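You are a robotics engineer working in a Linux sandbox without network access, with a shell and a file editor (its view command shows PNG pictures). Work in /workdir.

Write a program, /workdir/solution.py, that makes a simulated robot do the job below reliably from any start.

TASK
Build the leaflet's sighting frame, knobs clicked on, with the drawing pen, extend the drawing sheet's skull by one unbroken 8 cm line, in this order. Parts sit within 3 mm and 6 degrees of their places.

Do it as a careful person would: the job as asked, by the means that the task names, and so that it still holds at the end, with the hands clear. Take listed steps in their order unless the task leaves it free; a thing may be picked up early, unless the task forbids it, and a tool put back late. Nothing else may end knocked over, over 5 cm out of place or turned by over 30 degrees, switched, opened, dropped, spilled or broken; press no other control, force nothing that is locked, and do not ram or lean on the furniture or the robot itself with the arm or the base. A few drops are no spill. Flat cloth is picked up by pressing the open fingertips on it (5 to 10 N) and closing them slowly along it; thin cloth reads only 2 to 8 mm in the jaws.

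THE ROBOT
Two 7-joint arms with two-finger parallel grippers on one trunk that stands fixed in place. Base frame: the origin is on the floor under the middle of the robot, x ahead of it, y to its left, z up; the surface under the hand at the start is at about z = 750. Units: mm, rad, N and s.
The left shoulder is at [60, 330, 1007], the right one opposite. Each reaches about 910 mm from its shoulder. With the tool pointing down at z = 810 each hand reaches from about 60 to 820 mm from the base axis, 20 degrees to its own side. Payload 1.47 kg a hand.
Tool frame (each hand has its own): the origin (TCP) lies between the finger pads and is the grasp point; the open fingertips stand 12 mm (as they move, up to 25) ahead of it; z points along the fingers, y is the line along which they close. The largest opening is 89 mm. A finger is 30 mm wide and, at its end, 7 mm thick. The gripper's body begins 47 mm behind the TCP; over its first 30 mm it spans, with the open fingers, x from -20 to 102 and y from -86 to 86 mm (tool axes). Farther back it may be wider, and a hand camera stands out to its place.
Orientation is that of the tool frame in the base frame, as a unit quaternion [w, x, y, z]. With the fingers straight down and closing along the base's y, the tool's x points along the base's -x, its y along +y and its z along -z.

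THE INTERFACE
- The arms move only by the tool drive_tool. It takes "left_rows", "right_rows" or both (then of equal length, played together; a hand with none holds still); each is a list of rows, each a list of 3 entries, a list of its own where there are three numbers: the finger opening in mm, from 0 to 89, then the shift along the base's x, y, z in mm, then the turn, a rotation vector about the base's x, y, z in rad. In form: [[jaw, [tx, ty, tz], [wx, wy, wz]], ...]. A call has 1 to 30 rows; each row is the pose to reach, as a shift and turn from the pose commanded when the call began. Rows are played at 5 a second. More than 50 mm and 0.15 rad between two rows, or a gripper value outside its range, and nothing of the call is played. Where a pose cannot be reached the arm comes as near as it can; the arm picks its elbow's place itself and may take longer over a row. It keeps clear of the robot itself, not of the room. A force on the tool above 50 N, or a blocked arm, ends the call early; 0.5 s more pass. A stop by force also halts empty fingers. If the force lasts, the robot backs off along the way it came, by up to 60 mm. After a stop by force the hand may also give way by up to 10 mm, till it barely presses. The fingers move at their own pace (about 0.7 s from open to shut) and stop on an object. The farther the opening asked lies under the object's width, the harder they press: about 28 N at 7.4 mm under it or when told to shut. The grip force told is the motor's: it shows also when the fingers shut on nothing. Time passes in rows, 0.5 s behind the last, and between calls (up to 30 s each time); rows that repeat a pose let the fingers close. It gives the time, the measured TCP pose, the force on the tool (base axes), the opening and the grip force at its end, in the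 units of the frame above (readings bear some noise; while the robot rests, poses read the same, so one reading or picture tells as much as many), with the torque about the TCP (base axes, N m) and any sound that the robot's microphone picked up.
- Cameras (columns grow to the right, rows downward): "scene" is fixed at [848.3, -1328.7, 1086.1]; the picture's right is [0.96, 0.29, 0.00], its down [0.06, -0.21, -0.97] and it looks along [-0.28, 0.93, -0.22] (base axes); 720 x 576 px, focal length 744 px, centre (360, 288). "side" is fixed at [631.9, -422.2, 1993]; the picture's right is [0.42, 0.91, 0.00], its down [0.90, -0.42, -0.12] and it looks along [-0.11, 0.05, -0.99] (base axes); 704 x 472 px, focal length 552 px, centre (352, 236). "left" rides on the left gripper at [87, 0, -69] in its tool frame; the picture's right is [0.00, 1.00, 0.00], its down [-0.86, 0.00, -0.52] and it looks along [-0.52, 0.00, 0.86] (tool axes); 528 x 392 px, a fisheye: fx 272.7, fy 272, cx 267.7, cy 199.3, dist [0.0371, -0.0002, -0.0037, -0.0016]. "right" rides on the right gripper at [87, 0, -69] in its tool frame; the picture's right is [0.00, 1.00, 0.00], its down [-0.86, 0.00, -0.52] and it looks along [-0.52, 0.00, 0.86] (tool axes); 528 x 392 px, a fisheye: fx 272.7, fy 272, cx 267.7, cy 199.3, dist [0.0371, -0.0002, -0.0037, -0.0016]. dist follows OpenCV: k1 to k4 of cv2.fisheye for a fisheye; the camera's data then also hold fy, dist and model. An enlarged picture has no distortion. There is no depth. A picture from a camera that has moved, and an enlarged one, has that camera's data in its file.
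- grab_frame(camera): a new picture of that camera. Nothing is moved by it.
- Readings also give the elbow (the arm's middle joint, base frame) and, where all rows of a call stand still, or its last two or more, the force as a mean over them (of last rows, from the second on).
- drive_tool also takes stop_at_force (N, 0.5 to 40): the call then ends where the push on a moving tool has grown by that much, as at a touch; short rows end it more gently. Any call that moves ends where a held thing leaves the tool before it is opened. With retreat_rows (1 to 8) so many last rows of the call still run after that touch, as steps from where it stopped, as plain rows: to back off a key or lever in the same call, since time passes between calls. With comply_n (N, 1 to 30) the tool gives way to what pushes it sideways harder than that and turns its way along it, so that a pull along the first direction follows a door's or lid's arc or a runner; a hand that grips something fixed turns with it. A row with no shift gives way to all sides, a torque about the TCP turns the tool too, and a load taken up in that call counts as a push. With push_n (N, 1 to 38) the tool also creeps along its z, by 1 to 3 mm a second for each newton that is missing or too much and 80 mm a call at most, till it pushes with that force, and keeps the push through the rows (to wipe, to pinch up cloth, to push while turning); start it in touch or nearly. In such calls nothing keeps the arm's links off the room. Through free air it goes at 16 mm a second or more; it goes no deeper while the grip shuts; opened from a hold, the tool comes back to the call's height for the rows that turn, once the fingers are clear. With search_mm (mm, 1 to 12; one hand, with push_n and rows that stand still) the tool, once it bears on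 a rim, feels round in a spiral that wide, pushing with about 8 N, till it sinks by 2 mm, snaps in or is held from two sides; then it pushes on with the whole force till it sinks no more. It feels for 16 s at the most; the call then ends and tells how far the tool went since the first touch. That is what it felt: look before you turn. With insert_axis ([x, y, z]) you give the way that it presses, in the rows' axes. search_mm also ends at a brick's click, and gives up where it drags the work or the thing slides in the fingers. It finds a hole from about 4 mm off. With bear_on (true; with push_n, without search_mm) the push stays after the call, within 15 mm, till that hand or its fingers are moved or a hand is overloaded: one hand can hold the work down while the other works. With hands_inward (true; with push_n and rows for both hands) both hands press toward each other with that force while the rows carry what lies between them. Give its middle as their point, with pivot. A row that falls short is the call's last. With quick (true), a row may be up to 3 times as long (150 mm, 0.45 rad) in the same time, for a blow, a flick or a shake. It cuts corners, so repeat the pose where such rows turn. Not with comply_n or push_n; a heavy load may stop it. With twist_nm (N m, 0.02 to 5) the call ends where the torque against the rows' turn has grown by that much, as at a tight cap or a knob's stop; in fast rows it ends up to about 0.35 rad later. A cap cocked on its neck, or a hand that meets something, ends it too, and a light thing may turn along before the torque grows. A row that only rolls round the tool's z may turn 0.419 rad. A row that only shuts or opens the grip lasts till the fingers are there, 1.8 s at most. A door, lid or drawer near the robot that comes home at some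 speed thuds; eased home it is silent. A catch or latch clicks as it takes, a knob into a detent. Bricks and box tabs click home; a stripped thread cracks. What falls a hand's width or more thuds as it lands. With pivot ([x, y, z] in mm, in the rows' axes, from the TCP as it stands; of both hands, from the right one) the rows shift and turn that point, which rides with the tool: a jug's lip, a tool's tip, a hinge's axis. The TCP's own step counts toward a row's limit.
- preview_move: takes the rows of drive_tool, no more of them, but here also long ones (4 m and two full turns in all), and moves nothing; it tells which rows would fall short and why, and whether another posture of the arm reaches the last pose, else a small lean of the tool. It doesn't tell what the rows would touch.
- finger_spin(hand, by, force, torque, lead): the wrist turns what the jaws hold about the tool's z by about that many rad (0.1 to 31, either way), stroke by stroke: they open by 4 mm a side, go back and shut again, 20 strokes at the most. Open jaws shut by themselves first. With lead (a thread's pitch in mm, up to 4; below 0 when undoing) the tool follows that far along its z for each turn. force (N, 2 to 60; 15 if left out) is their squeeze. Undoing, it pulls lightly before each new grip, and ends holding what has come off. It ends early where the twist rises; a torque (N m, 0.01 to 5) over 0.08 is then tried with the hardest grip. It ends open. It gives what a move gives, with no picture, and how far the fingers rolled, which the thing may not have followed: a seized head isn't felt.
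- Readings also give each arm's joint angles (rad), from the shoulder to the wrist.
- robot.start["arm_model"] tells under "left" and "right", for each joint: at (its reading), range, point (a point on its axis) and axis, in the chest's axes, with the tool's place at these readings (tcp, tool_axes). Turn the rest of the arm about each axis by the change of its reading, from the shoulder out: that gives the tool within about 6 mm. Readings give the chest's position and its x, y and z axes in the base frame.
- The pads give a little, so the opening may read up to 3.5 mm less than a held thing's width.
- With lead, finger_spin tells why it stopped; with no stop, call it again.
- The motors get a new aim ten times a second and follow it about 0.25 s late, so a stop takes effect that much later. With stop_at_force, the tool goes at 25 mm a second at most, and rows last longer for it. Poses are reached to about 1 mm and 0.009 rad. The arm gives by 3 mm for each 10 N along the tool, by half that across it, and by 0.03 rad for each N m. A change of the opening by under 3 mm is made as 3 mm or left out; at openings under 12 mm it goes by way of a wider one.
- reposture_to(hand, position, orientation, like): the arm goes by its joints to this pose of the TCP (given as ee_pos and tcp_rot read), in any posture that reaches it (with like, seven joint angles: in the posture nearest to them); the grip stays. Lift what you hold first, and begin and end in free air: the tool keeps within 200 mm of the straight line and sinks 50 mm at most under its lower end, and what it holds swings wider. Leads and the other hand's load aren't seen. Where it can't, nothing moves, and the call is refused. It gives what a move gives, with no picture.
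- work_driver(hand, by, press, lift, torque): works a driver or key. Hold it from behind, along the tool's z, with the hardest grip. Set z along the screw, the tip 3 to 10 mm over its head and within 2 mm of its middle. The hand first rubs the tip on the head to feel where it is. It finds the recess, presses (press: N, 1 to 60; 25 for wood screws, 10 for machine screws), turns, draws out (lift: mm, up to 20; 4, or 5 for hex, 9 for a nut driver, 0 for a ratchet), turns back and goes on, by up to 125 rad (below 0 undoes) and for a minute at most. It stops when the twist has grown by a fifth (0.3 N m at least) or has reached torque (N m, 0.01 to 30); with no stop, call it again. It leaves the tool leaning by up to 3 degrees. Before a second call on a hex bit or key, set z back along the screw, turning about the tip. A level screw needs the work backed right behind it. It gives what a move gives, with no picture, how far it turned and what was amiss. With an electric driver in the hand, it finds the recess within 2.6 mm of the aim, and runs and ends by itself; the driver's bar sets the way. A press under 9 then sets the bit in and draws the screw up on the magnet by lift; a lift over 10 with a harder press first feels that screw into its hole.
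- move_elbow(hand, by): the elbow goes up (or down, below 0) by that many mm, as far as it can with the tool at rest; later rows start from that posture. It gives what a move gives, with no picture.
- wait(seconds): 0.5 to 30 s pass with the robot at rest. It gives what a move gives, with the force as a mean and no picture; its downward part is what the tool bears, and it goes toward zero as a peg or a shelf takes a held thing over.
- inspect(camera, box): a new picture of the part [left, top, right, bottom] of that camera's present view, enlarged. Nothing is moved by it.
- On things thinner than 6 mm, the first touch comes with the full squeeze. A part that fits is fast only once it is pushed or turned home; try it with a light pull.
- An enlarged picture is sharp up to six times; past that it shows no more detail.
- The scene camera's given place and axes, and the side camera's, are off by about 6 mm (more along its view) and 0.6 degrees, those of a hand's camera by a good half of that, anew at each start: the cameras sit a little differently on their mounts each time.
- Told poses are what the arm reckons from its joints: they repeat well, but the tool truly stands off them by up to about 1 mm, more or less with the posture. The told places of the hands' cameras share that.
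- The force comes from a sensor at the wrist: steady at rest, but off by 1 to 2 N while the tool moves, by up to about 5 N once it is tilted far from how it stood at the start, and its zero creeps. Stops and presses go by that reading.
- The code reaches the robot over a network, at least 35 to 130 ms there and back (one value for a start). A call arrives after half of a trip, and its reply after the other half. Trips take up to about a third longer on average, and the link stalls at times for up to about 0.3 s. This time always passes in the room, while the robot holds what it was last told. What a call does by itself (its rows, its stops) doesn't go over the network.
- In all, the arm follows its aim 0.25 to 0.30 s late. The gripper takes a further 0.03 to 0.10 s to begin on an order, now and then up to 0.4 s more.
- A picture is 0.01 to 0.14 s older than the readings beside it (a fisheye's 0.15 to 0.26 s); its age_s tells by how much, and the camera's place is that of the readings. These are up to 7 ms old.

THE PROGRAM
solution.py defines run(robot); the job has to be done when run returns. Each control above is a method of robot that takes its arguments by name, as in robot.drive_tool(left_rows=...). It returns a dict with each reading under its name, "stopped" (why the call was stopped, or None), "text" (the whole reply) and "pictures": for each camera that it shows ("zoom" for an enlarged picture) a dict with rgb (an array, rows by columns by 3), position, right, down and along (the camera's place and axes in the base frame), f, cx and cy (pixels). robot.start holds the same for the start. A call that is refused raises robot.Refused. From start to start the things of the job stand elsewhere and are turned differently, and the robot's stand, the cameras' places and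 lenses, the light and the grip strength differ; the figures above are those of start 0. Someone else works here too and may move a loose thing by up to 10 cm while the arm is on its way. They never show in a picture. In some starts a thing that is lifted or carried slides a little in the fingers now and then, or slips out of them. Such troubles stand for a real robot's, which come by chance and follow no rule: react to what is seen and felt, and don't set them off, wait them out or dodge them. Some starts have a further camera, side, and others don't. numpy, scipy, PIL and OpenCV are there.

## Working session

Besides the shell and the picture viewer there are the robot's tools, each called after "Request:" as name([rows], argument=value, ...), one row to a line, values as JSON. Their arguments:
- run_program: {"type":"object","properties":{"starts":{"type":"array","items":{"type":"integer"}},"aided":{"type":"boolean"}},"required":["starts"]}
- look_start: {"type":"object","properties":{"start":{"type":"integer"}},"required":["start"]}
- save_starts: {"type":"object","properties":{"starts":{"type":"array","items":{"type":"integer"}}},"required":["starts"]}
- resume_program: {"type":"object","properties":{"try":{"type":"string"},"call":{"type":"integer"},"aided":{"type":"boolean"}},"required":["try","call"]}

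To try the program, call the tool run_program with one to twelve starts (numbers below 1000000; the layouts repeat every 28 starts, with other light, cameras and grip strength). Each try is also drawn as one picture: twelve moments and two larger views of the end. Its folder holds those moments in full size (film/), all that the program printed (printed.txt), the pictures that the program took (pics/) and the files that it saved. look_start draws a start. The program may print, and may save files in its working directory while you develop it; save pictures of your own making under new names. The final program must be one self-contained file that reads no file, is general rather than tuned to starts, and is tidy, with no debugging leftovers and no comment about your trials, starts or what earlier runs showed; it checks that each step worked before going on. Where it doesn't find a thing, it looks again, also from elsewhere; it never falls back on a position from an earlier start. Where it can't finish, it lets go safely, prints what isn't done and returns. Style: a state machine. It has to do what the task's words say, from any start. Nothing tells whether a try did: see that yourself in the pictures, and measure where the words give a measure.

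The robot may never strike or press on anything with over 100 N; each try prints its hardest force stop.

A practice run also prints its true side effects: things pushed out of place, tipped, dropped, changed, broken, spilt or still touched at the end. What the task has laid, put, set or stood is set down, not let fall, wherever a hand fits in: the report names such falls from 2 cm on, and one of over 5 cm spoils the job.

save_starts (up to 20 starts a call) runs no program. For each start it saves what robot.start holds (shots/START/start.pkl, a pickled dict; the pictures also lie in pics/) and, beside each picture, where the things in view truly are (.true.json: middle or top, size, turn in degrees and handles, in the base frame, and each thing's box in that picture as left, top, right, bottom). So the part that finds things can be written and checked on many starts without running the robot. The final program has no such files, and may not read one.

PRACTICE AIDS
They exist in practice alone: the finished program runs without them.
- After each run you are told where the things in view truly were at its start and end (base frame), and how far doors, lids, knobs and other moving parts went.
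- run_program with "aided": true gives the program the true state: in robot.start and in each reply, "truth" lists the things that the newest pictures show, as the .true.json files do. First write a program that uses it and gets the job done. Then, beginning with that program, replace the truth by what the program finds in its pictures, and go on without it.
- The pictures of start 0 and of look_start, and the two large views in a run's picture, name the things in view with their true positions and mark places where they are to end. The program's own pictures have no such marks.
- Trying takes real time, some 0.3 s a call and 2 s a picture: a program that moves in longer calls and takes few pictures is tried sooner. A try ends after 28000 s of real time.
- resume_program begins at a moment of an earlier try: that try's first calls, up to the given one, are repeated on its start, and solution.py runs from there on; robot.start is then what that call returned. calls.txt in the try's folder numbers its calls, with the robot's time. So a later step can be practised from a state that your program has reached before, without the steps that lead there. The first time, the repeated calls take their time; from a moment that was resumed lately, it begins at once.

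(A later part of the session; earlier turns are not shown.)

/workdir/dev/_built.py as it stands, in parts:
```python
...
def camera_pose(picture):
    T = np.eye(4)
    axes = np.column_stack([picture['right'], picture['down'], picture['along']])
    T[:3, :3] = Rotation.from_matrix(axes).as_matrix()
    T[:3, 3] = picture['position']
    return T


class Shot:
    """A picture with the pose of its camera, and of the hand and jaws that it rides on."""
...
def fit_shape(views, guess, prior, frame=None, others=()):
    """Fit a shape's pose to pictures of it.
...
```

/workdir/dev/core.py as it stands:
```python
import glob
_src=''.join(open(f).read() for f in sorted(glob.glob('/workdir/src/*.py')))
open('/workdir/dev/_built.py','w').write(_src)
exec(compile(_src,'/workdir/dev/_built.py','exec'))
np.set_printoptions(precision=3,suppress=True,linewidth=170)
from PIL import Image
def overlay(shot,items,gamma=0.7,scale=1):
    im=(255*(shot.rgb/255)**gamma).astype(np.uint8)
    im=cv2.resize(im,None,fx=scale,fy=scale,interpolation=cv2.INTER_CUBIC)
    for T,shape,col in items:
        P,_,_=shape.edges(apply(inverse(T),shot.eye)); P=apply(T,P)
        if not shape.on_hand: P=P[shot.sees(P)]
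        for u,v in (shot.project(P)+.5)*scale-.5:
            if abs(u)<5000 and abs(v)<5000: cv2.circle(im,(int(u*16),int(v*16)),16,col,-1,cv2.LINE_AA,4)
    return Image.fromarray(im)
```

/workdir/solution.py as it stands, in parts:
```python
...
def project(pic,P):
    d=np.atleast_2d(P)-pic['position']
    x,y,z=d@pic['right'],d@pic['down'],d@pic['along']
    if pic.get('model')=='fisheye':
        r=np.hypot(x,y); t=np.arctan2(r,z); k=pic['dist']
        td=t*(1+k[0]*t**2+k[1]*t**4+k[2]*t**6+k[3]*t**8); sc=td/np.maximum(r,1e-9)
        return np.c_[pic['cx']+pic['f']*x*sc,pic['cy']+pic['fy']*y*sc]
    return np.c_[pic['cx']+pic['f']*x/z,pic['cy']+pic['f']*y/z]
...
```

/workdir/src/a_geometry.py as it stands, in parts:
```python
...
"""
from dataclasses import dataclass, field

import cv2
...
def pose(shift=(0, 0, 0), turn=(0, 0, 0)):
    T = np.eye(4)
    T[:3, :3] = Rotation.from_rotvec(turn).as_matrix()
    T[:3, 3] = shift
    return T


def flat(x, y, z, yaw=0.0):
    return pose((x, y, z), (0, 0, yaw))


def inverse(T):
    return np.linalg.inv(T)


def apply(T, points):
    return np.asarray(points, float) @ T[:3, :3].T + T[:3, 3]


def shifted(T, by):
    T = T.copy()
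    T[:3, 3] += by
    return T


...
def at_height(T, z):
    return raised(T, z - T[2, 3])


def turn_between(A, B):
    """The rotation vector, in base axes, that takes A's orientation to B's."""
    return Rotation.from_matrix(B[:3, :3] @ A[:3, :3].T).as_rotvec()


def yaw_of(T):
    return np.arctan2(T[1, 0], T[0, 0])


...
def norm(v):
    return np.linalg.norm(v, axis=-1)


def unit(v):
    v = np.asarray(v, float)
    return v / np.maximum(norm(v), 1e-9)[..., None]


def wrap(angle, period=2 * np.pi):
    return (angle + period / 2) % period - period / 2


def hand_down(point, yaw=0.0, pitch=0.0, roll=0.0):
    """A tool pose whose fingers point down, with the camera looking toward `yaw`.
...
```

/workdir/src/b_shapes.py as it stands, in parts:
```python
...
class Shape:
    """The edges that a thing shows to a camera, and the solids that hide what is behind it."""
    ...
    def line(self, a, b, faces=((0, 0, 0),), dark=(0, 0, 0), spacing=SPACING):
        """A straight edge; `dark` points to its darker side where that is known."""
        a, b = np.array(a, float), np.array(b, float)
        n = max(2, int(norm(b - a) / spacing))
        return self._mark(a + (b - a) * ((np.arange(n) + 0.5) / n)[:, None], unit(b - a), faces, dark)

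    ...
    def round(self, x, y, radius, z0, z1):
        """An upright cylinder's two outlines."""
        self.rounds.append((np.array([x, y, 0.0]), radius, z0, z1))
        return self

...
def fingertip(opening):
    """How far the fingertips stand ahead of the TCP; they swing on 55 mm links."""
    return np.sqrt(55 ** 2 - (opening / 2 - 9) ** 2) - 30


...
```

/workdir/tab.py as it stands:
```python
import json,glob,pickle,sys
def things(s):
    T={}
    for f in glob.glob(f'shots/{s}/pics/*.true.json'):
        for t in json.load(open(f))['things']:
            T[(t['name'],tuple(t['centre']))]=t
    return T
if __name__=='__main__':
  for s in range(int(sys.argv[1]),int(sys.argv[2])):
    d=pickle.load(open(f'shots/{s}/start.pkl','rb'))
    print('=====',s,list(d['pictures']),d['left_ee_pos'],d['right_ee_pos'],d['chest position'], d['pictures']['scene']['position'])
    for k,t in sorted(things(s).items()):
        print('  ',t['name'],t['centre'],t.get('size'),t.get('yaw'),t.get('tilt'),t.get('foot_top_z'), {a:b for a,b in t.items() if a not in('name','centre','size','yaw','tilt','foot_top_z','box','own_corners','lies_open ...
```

```bash
cd /workdir
cat > dev/lay.py <<'E'
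import sys; sys.path.insert(0,'/workdir')
from tab import things
import pickle,os
L={}
for s in range(70):
    if not os.path.exists(f'shots/{s}'): continue
    for t in things(s).values():
        k=(t['name'],tuple(t['centre']))
        L.setdefault(s%28,{})[k]=t
for s,c,y in ((0,[362,-680,883],-92),(4,[371,-518,883],-91),(12,[407,-606,883],-87)):
    L[s][('frame leaflet',tuple(map(float,c)))]=dict(name='frame leaflet',centre=c,yaw=y)
pickle.dump(L,open('dev/lay.pkl','wb'))
for s in range(28):
    g=lambda n:[(*map(int,t['centre'][:2]),int(t.get('yaw',0))) for t in L[s].values() if t['name']==n]
    print(s,g('frame base'),g('frame leaflet'),g('drawing pen'))
E
python3 dev/lay.py
```

```text
0 [(391, -287, 0)] [(362, -680, -92)] [(697, -75, -173)]
1 [(399, -132, -180)] [(350, -520, -94)] [(697, 75, -173)]
2 [(448, -197, 3)] [(418, -531, -87)] [(747, -25, -173)]
3 [(401, -321, 0)] [] [(697, -75, -173)]
4 [(384, -175, -104)] [(371, -518, -91)] [(697, 25, -173)]
5 [(313, -270, -87)] [(352, -631, -95)] [(697, -25, -173)]
6 [(429, -284, -23)] [(394, -627, -89)] [(747, -75, -173)]
7 [(425, -335, -80)] [(402, -683, -93)] [(742, -125, 180)]
8 [(434, -244, -73)] [] [(747, -24, -173), (747, -25, -173)]
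9 [(356, -121, -82)] [] [(697, 75, -173)]
10 [(393, -190, -88)] [(378, -535, -93)] [(697, 25, -173)]
11 [(391, -263, 2)] [] [(697, -25, -173)]
12 [(441, -235, -11)] [(407, -606, -87)] [(747, -25, -173)]
13 [(421, -176, -91)] [] [(690, 51, -180)]
14 [(442, -142, -23)] [] [(747, 75, -173)]
15 [(449, -226, -80)] [(423, -586, -95)] [(747, -25, -173), (747, -24, -173)]
16 [(443, -290, 6)] [(422, -616, -91)] [(742, -10, -177)]
17 [(397, -297, -82)] [] [(747, -75, -173)]
18 [(429, -227, -175)] [] [(695, 49, -179)]
19 [(419, -177, -78)] [] [(697, 25, -173), (697, 26, -173)]
20 [(424, -238, 11)] [] [(697, -25, -173)]
21 [(355, -258, -54)] [] [(693, -71, -178)]
22 [(351, -230, 157)] [] [(697, -25, -173)]
23 [(365, -233, -86)] [] [(697, -25, -173)]
24 [(442, -188, -87)] [] [(745, -24, -179)]
25 [(407, -253, -80)] [] [(697, -25, -173)]
26 [(435, -189, -84)] [] [(747, 25, -173)]
27 [(401, -301, -73)] [] [(745, -48, 180)]
```

```bash
cd /workdir; python3 - <<'E'
s=open('src/b_shapes.py').read()
s=s.replace("return np.sqrt(55 ** 2 - (opening / 2 - 9) ** 2) - 30\n",'''return np.sqrt(55 ** 2 - (opening / 2 - 9) ** 2) - 30.1


def finger_outline(opening):
    """The fingers' outline as the hand camera sees it, in the tool frame."""
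    shape, h, tip = Shape(on_hand=True), opening / 2, fingertip(opening) - 1
    for a, b, dark in (((-14.6, h, tip - 30), (-14.6, h, tip - 4), (0, 1, 0)),
                       ((-12, h, tip), (11, h, tip), (0, 0, -1)),
                       ((16, h + 6.93, tip - 14), (16, h + 6.93, tip - 4), (0, -1, 0)),
                       ((16, h + 2.5, tip - 1.2), (16, h + 6, tip - 1.2), (0, 0, -1))):
        for side in ((1, 1, 1), (1, -1, 1)):
            shape.line(np.multiply(a, side), np.multiply(b, side), dark=np.multiply(dark, side),
                       spacing=0.8)
    return shape
''')
open('src/b_shapes.py','w').write(s)
s=open('src/a_geometry.py').read()
s=s.replace("from dataclasses import dataclass, field\n","import time\nfrom dataclasses import dataclass, field\n")
open('src/a_geometry.py','w').write(s)
E
cat > src/f_arm.py <<'E'
# ---------------------------------------------------------------------------- arms

class ArmModel:
    """Kinematics of one arm, for postures with the elbow up and the third joint at zero."""

    FREE = [0, 1, 3, 4, 5, 6]
    STRAIGHT_ELBOW = 0.4

    def __init__(self, start, side):
        told = start['arm_model'][side]
        chest = np.eye(4)
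        chest[:3, :3], chest[:3, 3] = np.transpose(start['chest axes']), start['chest position']
        self.rest, self.limits = np.array(told['at']), np.array(told['range'])
        self.points = apply(chest, told['point'])
        self.axes = unit(np.array(told['axis']) @ chest[:3, :3].T)
        turn = Rotation.from_matrix(np.transpose(told['tool_axes'])).as_rotvec()
        self.tool = chest @ pose(told['tcp'], turn)

    def forward(self, joints):
        """The tool's pose, and a point on each joint's axis with its direction."""
        turns = Rotation.from_rotvec(self.axes * (joints - self.rest)[:, None]).as_matrix()
        T, step, points, axes = np.eye(4), np.eye(4), [], []
        for turn, point, axis in zip(turns, self.points, self.axes):
            points.append(apply(T, point))
            axes.append(T[:3, :3] @ axis)
            step[:3, :3], step[:3, 3] = turn, point - turn @ point
            T = T @ step
        return T @ self.tool, np.array(points), np.array(axes)

    def solve(self, T):
        """Joint angles for a tool pose, or None where it is out of reach."""
        out = T[:3, 3] - self.points[0]
        joints = np.array([self.axes[0, 2] * np.arctan2(out[1], out[0]), 0.2, 0, 1.6, 0, 1.3, 0])
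        now, _, axes = self.forward(joints)
        joints[6] = turn_between(now, T) @ axes[6]
        for _ in range(25):
            now, points, axes = self.forward(joints)
            miss = np.r_[(T[:3, 3] - now[:3, 3]) / 300, turn_between(now, T)]
            if np.abs(miss).max() < 1e-3:
                joints[6] = wrap(joints[6])
                return joints if self.margin(joints) > 0 else None
            slope = np.vstack([np.cross(axes, now[:3, 3] - points).T / 300, axes.T])[:, self.FREE]
            step = np.linalg.solve(slope.T @ slope + 1e-3 * np.eye(6), slope.T @ miss)
            joints[self.FREE] += step * min(1.0, 0.5 / np.abs(step).max())
        return None

    def margin(self, joints):
        """How far, in rad, a posture is from joint limits and from a straight elbow or wrist."""
        return min((joints - self.limits[:, 0]).min(), (self.limits[:, 1] - joints).min(),
                   joints[3] - self.STRAIGHT_ELBOW - 0.2, joints[5] - 0.1)


class Arm:
    """One arm with its gripper and hand camera."""

    def __init__(self, robot, side):
        self.robot, self.side = robot, side
        self.model = ArmModel(robot.start, side)
        self.reply = robot.start
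        self.aim = self.tool
        self.jaw = self.opening
        self.lens = robot.start['pictures'][side]
        self.told_mount = inverse(self.model.tool) @ camera_pose(self.lens)
        self.mount = self.told_mount
        self.settled = True

    def _read(self, name):
        return np.array(self.reply[f'{self.side}_{name}'], float)

    @property
    def tool(self):
        w, x, y, z = self._read('tcp_rot')
        return pose(self._read('ee_pos'), Rotation.from_quat([x, y, z, w]).as_rotvec())

    @property
    def joints(self):
        return self._read('joint angles')

    @property
    def force(self):
        return self._read('contact_force')

    @property
    def opening(self):
        return float(self._read('gripper_width'))

    def _call(self, control, aim, **arguments):
        """Run a control; returns why it was stopped, or None."""
        self.reply = getattr(self.robot, control)(**arguments)
        self.settled = False
        stopped = self.reply['stopped']
        self.aim = self.tool if stopped or aim is None else aim
        return stopped

    def follow(self, poses, **options):
        """Drive through the poses, one to a row."""
        rows = [[float(self.jaw), (T[:3, 3] - self.aim[:3, 3]).tolist(),
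                 turn_between(self.aim, T).tolist()] for T in poses]
        aim = None if 'push_n' in options or 'comply_n' in options else poses[-1]
        return self._call('drive_tool', aim, **{f'{self.side}_rows': rows}, **options)

    def move(self, T, step=30.0, **options):
        """Go straight to a pose, at `step` mm to a row or as near to that as one call allows."""
        shift, turn = T[:3, 3] - self.aim[:3, 3], turn_between(self.aim, T)
        n = int(np.clip(np.ceil(max(norm(shift) / step, norm(turn) / 0.1)), 1, 30))
        start = self.aim
        return self.follow([pose(start[:3, 3] + shift * k / n, turn * k / n) @ shifted(start, -start[:3, 3])
                            for k in range(1, n + 1)], **options)

    def swing(self, T, joints):
        """Go to a pose by the joints."""
        x, y, z, w = Rotation.from_matrix(T[:3, :3]).as_quat()
        return self._call('reposture_to', T, hand=self.side, position=T[:3, 3].tolist(),
                          orientation=[float(w), float(x), float(y), float(z)], like=joints.tolist())

    def set_jaw(self, opening):
        self.jaw = opening
        return self.follow([self.aim] * 2)

    def rest(self):
        """Let the arm come to rest; the force is then read as a mean."""
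        return self._call('wait', self.aim, seconds=0.5)

    def _shot(self, picture):
        tool = camera_pose(picture) @ inverse(self.told_mount)
        return Shot(picture, tool @ self.mount, tool, self.opening)

    def _settle(self):
        if not self.settled:
            time.sleep(0.35)
            self.settled = True

    def look(self):
        self._settle()
        return self._shot(self.robot.grab_frame(camera=self.side)['pictures'][self.side])

    def zoom(self, points, margin=10.0):
        """An enlarged picture of these points with `margin` mm round them; None if out of view."""
        view = Shot(self.lens, self.tool @ self.mount, self.tool, self.opening)
        points = np.atleast_2d(points)
        pixels = view.project(points)
        spare = (margin * self.lens['f'] / norm(points - view.eye))[:, None]
        low = np.maximum((pixels - spare).min(0), 0)
        high = np.minimum((pixels + spare).max(0), view.size)
        if np.any(high - low < 4):
            return None
        half = np.minimum(max(44, (high - low).max() / 2), view.size / 2)
        middle = np.clip((low + high) / 2, half, view.size - half)
        self._settle()
        box = np.rint(np.r_[middle - half, middle + half]).astype(int).tolist()
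        return self._shot(self.robot.inspect(camera=self.side, box=box)['pictures']['zoom'])

    def calibrate(self):
        """Find how the camera sits on the hand from its view of the open fingers."""
        outline, views = finger_outline(self.opening), []
        for side in (-1, 1):
            finger = [(x, side * (self.opening / 2 + 3), z) for x, z in ((16, 11), (-15, -18))]
            shot = self.zoom(apply(self.tool, finger), 8)
            views.append((Shot(shot.picture, self.told_mount, np.eye(4), shot.opening), outline))
        found = fit_shape(views, np.eye(4), [5, 5, 5, 0.012, 0.012, 0.012], frame=self.told_mount)
        if found.support < 0.7:
            return False
        self.mount = inverse(found.pose) @ self.told_mount
        return True


E
cat > dev/build.py <<'E'
import glob,sys
src=''.join(open(f).read() for f in sorted(glob.glob('/workdir/src/*.py')))
for f in sys.argv[1:]: src+='\n'+open(f).read()
open('/workdir/solution.py','w').write(src.rstrip()+'\n')
compile(src,'solution.py','exec')
E
cat > dev/m_collect.py <<'E'
import pickle
def run(robot):
    A={s:Arm(robot,s) for s in('left','right')}
    log=[]; T={}
    def keep(tag,shot):
        if shot is None: return
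        shot.picture['rgb']=np.asarray(shot.picture['rgb']); log.append((tag,shot.picture,shot.camera,shot.tool,shot.opening))
    def truth(a):
        for t in a.reply.get('truth',[]): T[(t['name'],tuple(t['centre']))]=t
    def go(a,P):
        q=a.model.solve(P)
        if q is None: print('no ik',P[:3,3]); return False
        a.swing(P,q); return True
    for a in A.values():
        print(a.calibrate(),(inverse(a.told_mount)@a.mount)[:3,3].round(1),end=' '); truth(a)
    L,R=A['left'],A['right']
    go(R,hand_down((230,-480,1150),-1.1,0.1)); keep('park',R.look())
    for t in robot.grab_frame(camera='right')['truth']: T[(t['name'],tuple(t['centre']))]=t
    go(L,hand_down((400,170,1090),0.0,0.35)); keep('left',L.look())
    g=lambda n:[flat(*t['centre'],np.radians(t['yaw'])) for k,t in sorted(T.items()) if t['name']==n]
    B=g('frame board')[0]; y=yaw_of(B)
    for name,dz,yaw,pitch,ext in (('grooved post',95,np.pi/2,0,[(0,0,80),(0,0,-70)]),('bottom rail',110,np.pi,0.4,[(75,0,0),(-75,0,0)]),('top rail',130,np.pi/2,0,[(95,0,0),(-95,0,0)]),('grid pane',110,np.pi,0,[(75,0,52),(-75,0,52),(-75,0,-40)]),('peep sight',130,np.pi/2,0,[(0,0,24),(0,0,-24)])):
        P=g(name)[0]
        if go(L,hand_down(P[:3,3]+[0,0,dz+(60 if 'post' in name else 0)],y+yaw,pitch)):
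            keep(name,L.zoom(apply(P,ext),12))
            if 'post' in name or 'bottom' in name or 'top' in name: keep(name,L.zoom(apply(P,ext[0]),12))
            if 'peep' in name:
                for n in('post knob','sight rod','sight sleeve'): keep(n,L.zoom(g(n)[0][:3,3],25))
            L.move(at_height(L.aim,1050))
    go(L,hand_down((230,480,1150),1.1,0.1))
    go(R,hand_down((400,-200,1090),0.0,0.35)); keep('right',R.look()); keep('base',R.zoom(g('frame base')[0][:3,3],130))
    go(R,hand_down((600,-150,1000),-0.2,0.0)); keep('sheet',R.look()); keep('pen',R.zoom(g('drawing pen')[0][:3,3]+[20,0,0],95))
    pickle.dump((log,T),open('log.pkl','wb'))
E
python3 dev/build.py dev/m_collect.py
```

```text
(no output)
```

Request:
run_program(starts=[2,8,11,16,19,22], aided=true)

```text
start 2: the program ran to its end; ended at 34 s after 37 calls; force stops 0; side effects: none; picture: runs/012_start2/film.png
truly, at the start (base frame, mm): frame base middle [448.0, -197.0, 761.0], turned 3.0 degrees; grooved post middle [480.0, 87.0, 836.0], turned -96.0 degrees; grooved post middle [472.0, 12.0, 836.0], turned -96.0 degrees; bottom rail middle [359.0, 244.0, 778.0], turned -96.0 degrees; grid pane middle [491.0, 226.0, 806.0], turned -96.0 degrees; top rail middle [423.0, 228.0, 780.0], turned -96.0 degrees; sight rod middle [413.0, 78.0, 790.0], turned -96.0 degrees; sight sleeve middle [407.0, 13.0, 788.0], turned -96.0 degrees; peep sight middle [329.0, 137.0, 792.0], turned -96.0 degrees; post knob middle [338.0, 76.0, 778.0], turned -96.0 degrees; post knob middle [314.0, -154.0, 760.0], turned 81.0 degrees; drawing pen middle [747.0, -25.0, 756.0], turned -173.0 degrees; drawing sheet middle [750.0, -154.0, 750.0], its own corners [[602.0, 51.0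, 750.0], [600.0, -360.0, 758.0], [898.0, -360.0, 754.0], [898.0, 60.0, 754.0]], 100% lying open; frame board middle [405.0, 149.0, 764.0], turned -96.0 degrees; brown wrapping paper middle [724.0, 303.0, 752.0], its own corners [[603.0, 415.0, 750.0], [658.0, 191.0, 752.0], [850.0, 179.0, 753.0], [790.0, 484.0, 756.0]], 100% lying open; buff packing paper middle [759.0, 308.0, 752.0], its own corners [[639.0, 474.0, 756.0], [644.0, 161.0, 760.0], [874.0, 154.0, 761.0], [879.0, 474.0, 756.0]], 100% lying open
truly, at the end (base frame, mm): frame base middle [448.0, -197.0, 761.0], turned 3.0 degrees; grooved post middle [480.0, 87.0, 836.0], turned -96.0 degrees; grooved post middle [472.0, 12.0, 836.0], turned -96.0 degrees; bottom rail middle [359.0, 244.0, 778.0], turned -96.0 degrees; grid pane middle [491.0, 226.0, 806.0], turned -96.0 degrees; top rail middle [423.0, 228.0, 780.0], turned -96.0 degrees; sight rod middle [413.0, 78.0, 790.0], turned -96.0 degrees; sight sleeve middle [407.0, 13.0, 788.0], turned -96.0 degrees; peep sight middle [329.0, 137.0, 792.0], turned -96.0 degrees; post knob middle [338.0, 76.0, 778.0], turned -96.0 degrees; post knob middle [314.0, -154.0, 760.0], turned 81.0 degrees; drawing pen middle [747.0, -25.0, 756.0], turned -173.0 degrees; drawing sheet middle [750.0, -154.0, 750.0], its own corners [[602.0, 51.0, 750.0], [600.0, -360.0, 758.0], [898.0, -360.0, 754.0], [898.0, 60.0, 754.0]], 100% lying open; pen cap middle [740.0, 34.0, 758.0], turned -173.0 degrees; graphite pencil middle [716.0, -423.0, 754.0], turned -2.0 degrees; ink bottle cap middle [963.0, -232.0, 803.0], turned -70.0 degrees
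True [ 1.6  1.1 -0.2] True [-3.6  0.6  7.2]

start 8: the program ran to its end; ended at 33 s after 37 calls; force stops 0; side effects: none; picture: runs/012_start8/film.png
truly, at the start (base frame, mm): frame base middle [434.0, -244.0, 761.0], turned -73.0 degrees; grooved post middle [517.0, 49.0, 836.0], turned -86.0 degrees; grooved post middle [523.0, -26.0, 836.0], turned -86.0 degrees; bottom rail middle [372.0, 184.0, 778.0], turned -86.0 degrees; grid pane middle [505.0, 189.0, 806.0], turned -86.0 degrees; top rail middle [437.0, 179.0, 780.0], turned -86.0 degrees; sight rod middle [453.0, 29.0, 790.0], turned -86.0 degrees; sight sleeve middle [304.0, -213.0, 770.0], turned -143.0 degrees; peep sight middle [360.0, 73.0, 792.0], turned -86.0 degrees; post knob middle [379.0, 14.0, 778.0], turned -86.0 degrees; post knob middle [323.0, -159.0, 760.0], turned -103.0 degrees; drawing pen middle [747.0, -24.0, 756.0], turned -173.0 degrees; drawing sheet middle [750.0, -154.0, 750.0], its own corners [[602.0, 51.0, 750.0], [600.0, -359.0, 758.0], [898.0, -360.0, 754.0], [898.0, 60.0, 754.0]], 100% lying open; frame board middle [433.0, 98.0, 764.0], turned -86.0 degrees; pen cap middle [740.0, 34.0, 758.0], turned -173.0 degrees; brown wrapping paper middle [724.0, 303.0, 752.0], its own corners [[603.0, 415.0, 750.0], [658.0, 191.0, 752.0], [850.0, 179.0, 753.0], [790.0, 484.0, 756.0]], 100% lying open
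truly, at the end (base frame, mm): frame base middle [434.0, -244.0, 761.0], turned -73.0 degrees; grooved post middle [517.0, 49.0, 836.0], turned -86.0 degrees; grooved post middle [523.0, -26.0, 836.0], turned -86.0 degrees; bottom rail middle [372.0, 184.0, 778.0], turned -86.0 degrees; grid pane middle [505.0, 189.0, 806.0], turned -86.0 degrees; top rail middle [437.0, 179.0, 780.0], turned -86.0 degrees; sight rod middle [453.0, 29.0, 790.0], turned -86.0 degrees; sight sleeve middle [304.0, -213.0, 770.0], turned -143.0 degrees; peep sight middle [360.0, 73.0, 792.0], turned -86.0 degrees; post knob middle [379.0, 14.0, 778.0], turned -86.0 degrees; post knob middle [323.0, -159.0, 760.0], turned -103.0 degrees; drawing pen middle [747.0, -24.0, 756.0], turned -173.0 degrees; drawing sheet middle [750.0, -154.0, 750.0], its own corners [[602.0, 51.0, 750.0], [600.0, -359.0, 758.0], [898.0, -360.0, 754.0], [898.0, 60.0, 754.0]], 100% lying open; pen cap middle [740.0, 34.0, 758.0], turned -173.0 degrees; graphite pencil middle [716.0, -423.0, 754.0], turned -2.0 degrees; frame board middle [433.0, 98.0, 764.0], turned -86.0 degrees
True [ 0.1 -3.  -2.5] True [ 0.2 -3.1 -2. ]

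start 11: the program ran to its end; ended at 35 s after 37 calls; force stops 0; side effects: none; picture: runs/012_start11/film.png
truly, at the start (base frame, mm): frame base middle [391.0, -263.0, 761.0], turned 2.0 degrees; grooved post middle [448.0, 35.0, 836.0], turned -91.0 degrees; grooved post middle [446.0, -40.0, 836.0], turned -91.0 degrees; bottom rail middle [317.0, 183.0, 778.0], turned -91.0 degrees; grid pane middle [449.0, 175.0, 806.0], turned -91.0 degrees; top rail middle [381.0, 172.0, 780.0], turned -91.0 degrees; sight rod middle [383.0, 22.0, 790.0], turned -91.0 degrees; sight sleeve middle [241.0, -173.0, 770.0], turned 56.0 degrees; peep sight middle [294.0, 74.0, 792.0], turned -91.0 degrees; post knob middle [307.0, 13.0, 778.0], turned -91.0 degrees; post knob middle [306.0, -47.0, 778.0], turned -91.0 degrees; drawing pen middle [697.0, -25.0, 756.0], turned -173.0 degrees; drawing sheet middle [700.0, -154.0, 750.0], its own corners [[552.0, 51.0, 750.0], [550.0, -360.0, 758.0], [848.0, -360.0, 754.0], [848.0, 60.0, 754.0]], 100% lying open; frame board middle [369.0, 92.0, 764.0], turned -91.0 degrees; pen cap middle [690.0, 34.0, 758.0], turned -173.0 degrees; brown wrapping paper middle [674.0, 303.0, 752.0], its own corners [[553.0, 415.0, 750.0], [608.0, 191.0, 752.0], [800.0, 179.0, 753.0], [740.0, 484.0, 756.0]], 100% lying open
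truly, at the end (base frame, mm): frame base middle [391.0, -263.0, 761.0], turned 2.0 degrees; grooved post middle [448.0, 35.0, 836.0], turned -91.0 degrees; grooved post middle [446.0, -40.0, 836.0], turned -91.0 degrees; bottom rail middle [317.0, 183.0, 778.0], turned -91.0 degrees; grid pane middle [449.0, 175.0, 806.0], turned -91.0 degrees; top rail middle [381.0, 172.0, 780.0], turned -91.0 degrees; sight rod middle [383.0, 22.0, 790.0], turned -91.0 degrees; sight sleeve middle [241.0, -173.0, 770.0], turned 56.0 degrees; peep sight middle [294.0, 74.0, 792.0], turned -91.0 degrees; post knob middle [307.0, 13.0, 778.0], turned -91.0 degrees; post knob middle [306.0, -47.0, 778.0], turned -91.0 degrees; drawing pen middle [697.0, -25.0, 756.0], turned -173.0 degrees; drawing sheet middle [700.0, -154.0, 750.0], its own corners [[552.0, 51.0, 750.0], [550.0, -360.0, 758.0], [848.0, -360.0, 754.0], [848.0, 60.0, 754.0]], 100% lying open; pen cap middle [690.0, 34.0, 758.0], turned -173.0 degrees; graphite pencil middle [666.0, -423.0, 754.0], turned -2.0 degrees; ink bottle cap middle [913.0, -232.0, 803.0], turned -70.0 degrees
True [-1.8  3.1 -4.8] True [-1.5  0.5  9.2]

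start 16: the program ran to its end; ended at 38 s after 37 calls; force stops 0; side effects: none; picture: runs/012_start16/film.png
truly, at the start (base frame, mm): frame base middle [443.0, -290.0, 761.0], turned 6.0 degrees; grooved post middle [470.0, 57.0, 836.0], turned -90.0 degrees; grooved post middle [471.0, -18.0, 836.0], turned -90.0 degrees; bottom rail middle [335.0, 201.0, 778.0], turned -90.0 degrees; grid pane middle [468.0, 197.0, 806.0], turned -90.0 degrees; top rail middle [400.0, 191.0, 780.0], turned -90.0 degrees; sight rod middle [406.0, 41.0, 790.0], turned -90.0 degrees; sight sleeve middle [279.0, -142.0, 770.0], turned -175.0 degrees; peep sight middle [315.0, 91.0, 792.0], turned -90.0 degrees; post knob middle [331.0, 31.0, 778.0], turned -90.0 degrees; post knob middle [326.0, -135.0, 760.0], turned -112.0 degrees; drawing pen middle [742.0, -10.0, 756.0], turned -177.0 degrees; drawing sheet middle [750.0, -154.0, 750.0], its own corners [[602.0, 51.0, 750.0], [600.0, -359.0, 758.0], [898.0, -360.0, 754.0], [898.0, 60.0, 754.0]], 100% lying open; frame board middle [390.0, 111.0, 764.0], turned -90.0 degrees; frame leaflet middle [422.0, -616.0, 883.0], turned -91.0 degrees; graphite pencil middle [716.0, -423.0, 754.0], turned -2.0 degrees
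truly, at the end (base frame, mm): frame base middle [443.0, -290.0, 761.0], turned 6.0 degrees; grooved post middle [470.0, 57.0, 836.0], turned -90.0 degrees; grooved post middle [471.0, -18.0, 836.0], turned -90.0 degrees; bottom rail middle [335.0, 201.0, 778.0], turned -90.0 degrees; grid pane middle [468.0, 197.0, 806.0], turned -90.0 degrees; top rail middle [400.0, 191.0, 780.0], turned -90.0 degrees; sight rod middle [406.0, 41.0, 790.0], turned -90.0 degrees; sight sleeve middle [279.0, -142.0, 770.0], turned -175.0 degrees; peep sight middle [315.0, 91.0, 792.0], turned -90.0 degrees; post knob middle [331.0, 31.0, 778.0], turned -90.0 degrees; post knob middle [326.0, -135.0, 760.0], turned -112.0 degrees; drawing pen middle [742.0, -10.0, 756.0], turned -177.0 degrees; drawing sheet middle [750.0, -154.0, 750.0], its own corners [[602.0, 51.0, 750.0], [600.0, -359.0, 758.0], [898.0, -360.0, 754.0], [898.0, 60.0, 754.0]], 100% lying open; pen cap middle [739.0, 49.0, 758.0], turned -178.0 degrees; graphite pencil middle [716.0, -423.0, 754.0], turned -2.0 degrees; frame board middle [390.0, 111.0, 764.0], turned -90.0 degrees
True [ 0.2 -2.6 14. ] True [ 2.4  0.1 -0.3]

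start 19: the program ran to its end; ended at 28 s after 33 calls; force stops 0; side effects: none; picture: runs/012_start19/film.png
truly, at the start (base frame, mm): frame base middle [419.0, -177.0, 761.0], turned -78.0 degrees; grooved post middle [450.0, 121.0, 836.0], turned -98.0 degrees; grooved post middle [439.0, 47.0, 836.0], turned -98.0 degrees; bottom rail middle [337.0, 284.0, 778.0], turned -98.0 degrees; grid pane middle [468.0, 260.0, 806.0], turned -98.0 degrees; top rail middle [400.0, 265.0, 780.0], turned -98.0 degrees; sight rod middle [383.0, 115.0, 790.0], turned -98.0 degrees; sight sleeve middle [246.0, -93.0, 770.0], turned -156.0 degrees; peep sight middle [301.0, 178.0, 792.0], turned -98.0 degrees; post knob middle [308.0, 116.0, 778.0], turned -98.0 degrees; post knob middle [325.0, -82.0, 760.0], turned -97.0 degrees; drawing pen middle [697.0, 25.0, 756.0], turned -173.0 degrees; drawing sheet middle [700.0, -104.0, 750.0], its own corners [[552.0, 101.0, 750.0], [550.0, -310.0, 758.0], [848.0, -310.0, 754.0], [848.0, 110.0, 754.0]], 100% lying open; frame board middle [378.0, 187.0, 764.0], turned -98.0 degrees; brown wrapping paper middle [674.0, 353.0, 752.0], its own corners [[553.0, 465.0, 750.0], [608.0, 241.0, 752.0], [800.0, 229.0, 753.0], [740.0, 534.0, 756.0]], 100% lying open; pen cap middle [690.0, 84.0, 758.0], turned -173.0 degrees
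truly, at the end (base frame, mm): frame base middle [419.0, -177.0, 761.0], turned -78.0 degrees; grooved post middle [450.0, 121.0, 836.0], turned -98.0 degrees; grooved post middle [439.0, 47.0, 836.0], turned -98.0 degrees; bottom rail middle [337.0, 284.0, 778.0], turned -98.0 degrees; grid pane middle [468.0, 260.0, 806.0], turned -98.0 degrees; top rail middle [400.0, 265.0, 780.0], turned -98.0 degrees; sight rod middle [383.0, 115.0, 790.0], turned -98.0 degrees; sight sleeve middle [246.0, -93.0, 770.0], turned -156.0 degrees; peep sight middle [301.0, 178.0, 792.0], turned -98.0 degrees; post knob middle [308.0, 116.0, 778.0], turned -98.0 degrees; post knob middle [325.0, -82.0, 760.0], turned -97.0 degrees; drawing pen middle [697.0, 25.0, 756.0], turned -173.0 degrees; drawing sheet middle [700.0, -104.0, 750.0], its own corners [[552.0, 101.0, 750.0], [550.0, -310.0, 758.0], [848.0, -310.0, 754.0], [848.0, 110.0, 754.0]], 100% lying open; graphite pencil middle [666.0, -373.0, 754.0], turned -2.0 degrees; pen cap middle [690.0, 84.0, 758.0], turned -173.0 degrees; ink bottle cap middle [913.0, -182.0, 803.0], turned -70.0 degrees
True [-1.3 -0.5 -5. ] True [ 1.1 -0.9 -1.4] no ik [400. 265. 910.]

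start 22: the program ran to its end; ended at 34 s after 37 calls; force stops 0; side effects: none; picture: runs/012_start22/film.png
truly, at the start (base frame, mm): frame base middle [351.0, -230.0, 761.0], turned 157.0 degrees; grooved post middle [467.0, 70.0, 836.0], turned -79.0 degrees; grooved post middle [482.0, -3.0, 836.0], turned -79.0 degrees; bottom rail middle [306.0, 186.0, 778.0], turned -79.0 degrees; grid pane middle [437.0, 207.0, 806.0], turned -79.0 degrees; top rail middle [371.0, 189.0, 780.0], turned -79.0 degrees; sight rod middle [406.0, 43.0, 790.0], turned -79.0 degrees; sight sleeve middle [419.0, -21.0, 788.0], turned -79.0 degrees; peep sight middle [308.0, 74.0, 792.0], turned -79.0 degrees; post knob middle [335.0, 18.0, 778.0], turned -79.0 degrees; post knob middle [347.0, -41.0, 778.0], turned -79.0 degrees; drawing pen middle [697.0, -25.0, 756.0], turned -173.0 degrees; drawing sheet middle [700.0, -154.0, 750.0], its own corners [[552.0, 51.0, 750.0], [550.0, -360.0, 758.0], [848.0, -360.0, 754.0], [848.0, 60.0, 754.0]], 100% lying open; frame board middle [377.0, 108.0, 764.0], turned -79.0 degrees; pen cap middle [690.0, 34.0, 758.0], turned -173.0 degrees; brown wrapping paper middle [674.0, 303.0, 752.0], its own corners [[553.0, 415.0, 750.0], [608.0, 191.0, 752.0], [800.0, 179.0, 753.0], [740.0, 484.0, 756.0]], 100% lying open
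truly, at the end (base frame, mm): frame base middle [351.0, -230.0, 761.0], turned 157.0 degrees; grooved post middle [467.0, 70.0, 836.0], turned -79.0 degrees; grooved post middle [482.0, -3.0, 836.0], turned -79.0 degrees; bottom rail middle [306.0, 186.0, 778.0], turned -79.0 degrees; grid pane middle [437.0, 207.0, 806.0], turned -79.0 degrees; top rail middle [371.0, 189.0, 780.0], turned -79.0 degrees; sight rod middle [406.0, 43.0, 790.0], turned -79.0 degrees; sight sleeve middle [419.0, -21.0, 788.0], turned -79.0 degrees; peep sight middle [308.0, 74.0, 792.0], turned -79.0 degrees; post knob middle [335.0, 18.0, 778.0], turned -79.0 degrees; post knob middle [347.0, -41.0, 778.0], turned -79.0 degrees; drawing pen middle [697.0, -25.0, 756.0], turned -173.0 degrees; drawing sheet middle [700.0, -154.0, 750.0], its own corners [[552.0, 51.0, 750.0], [550.0, -360.0, 758.0], [848.0, -360.0, 754.0], [848.0, 60.0, 754.0]], 100% lying open; pen cap middle [690.0, 34.0, 758.0], turned -173.0 degrees; graphite pencil middle [666.0, -423.0, 754.0], turned -2.0 degrees; ink bottle cap middle [913.0, -232.0, 803.0], turned -70.0 degrees
True [ 3.3  0.1 -5. ] True [-1.5  3.2 -0.2]
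```

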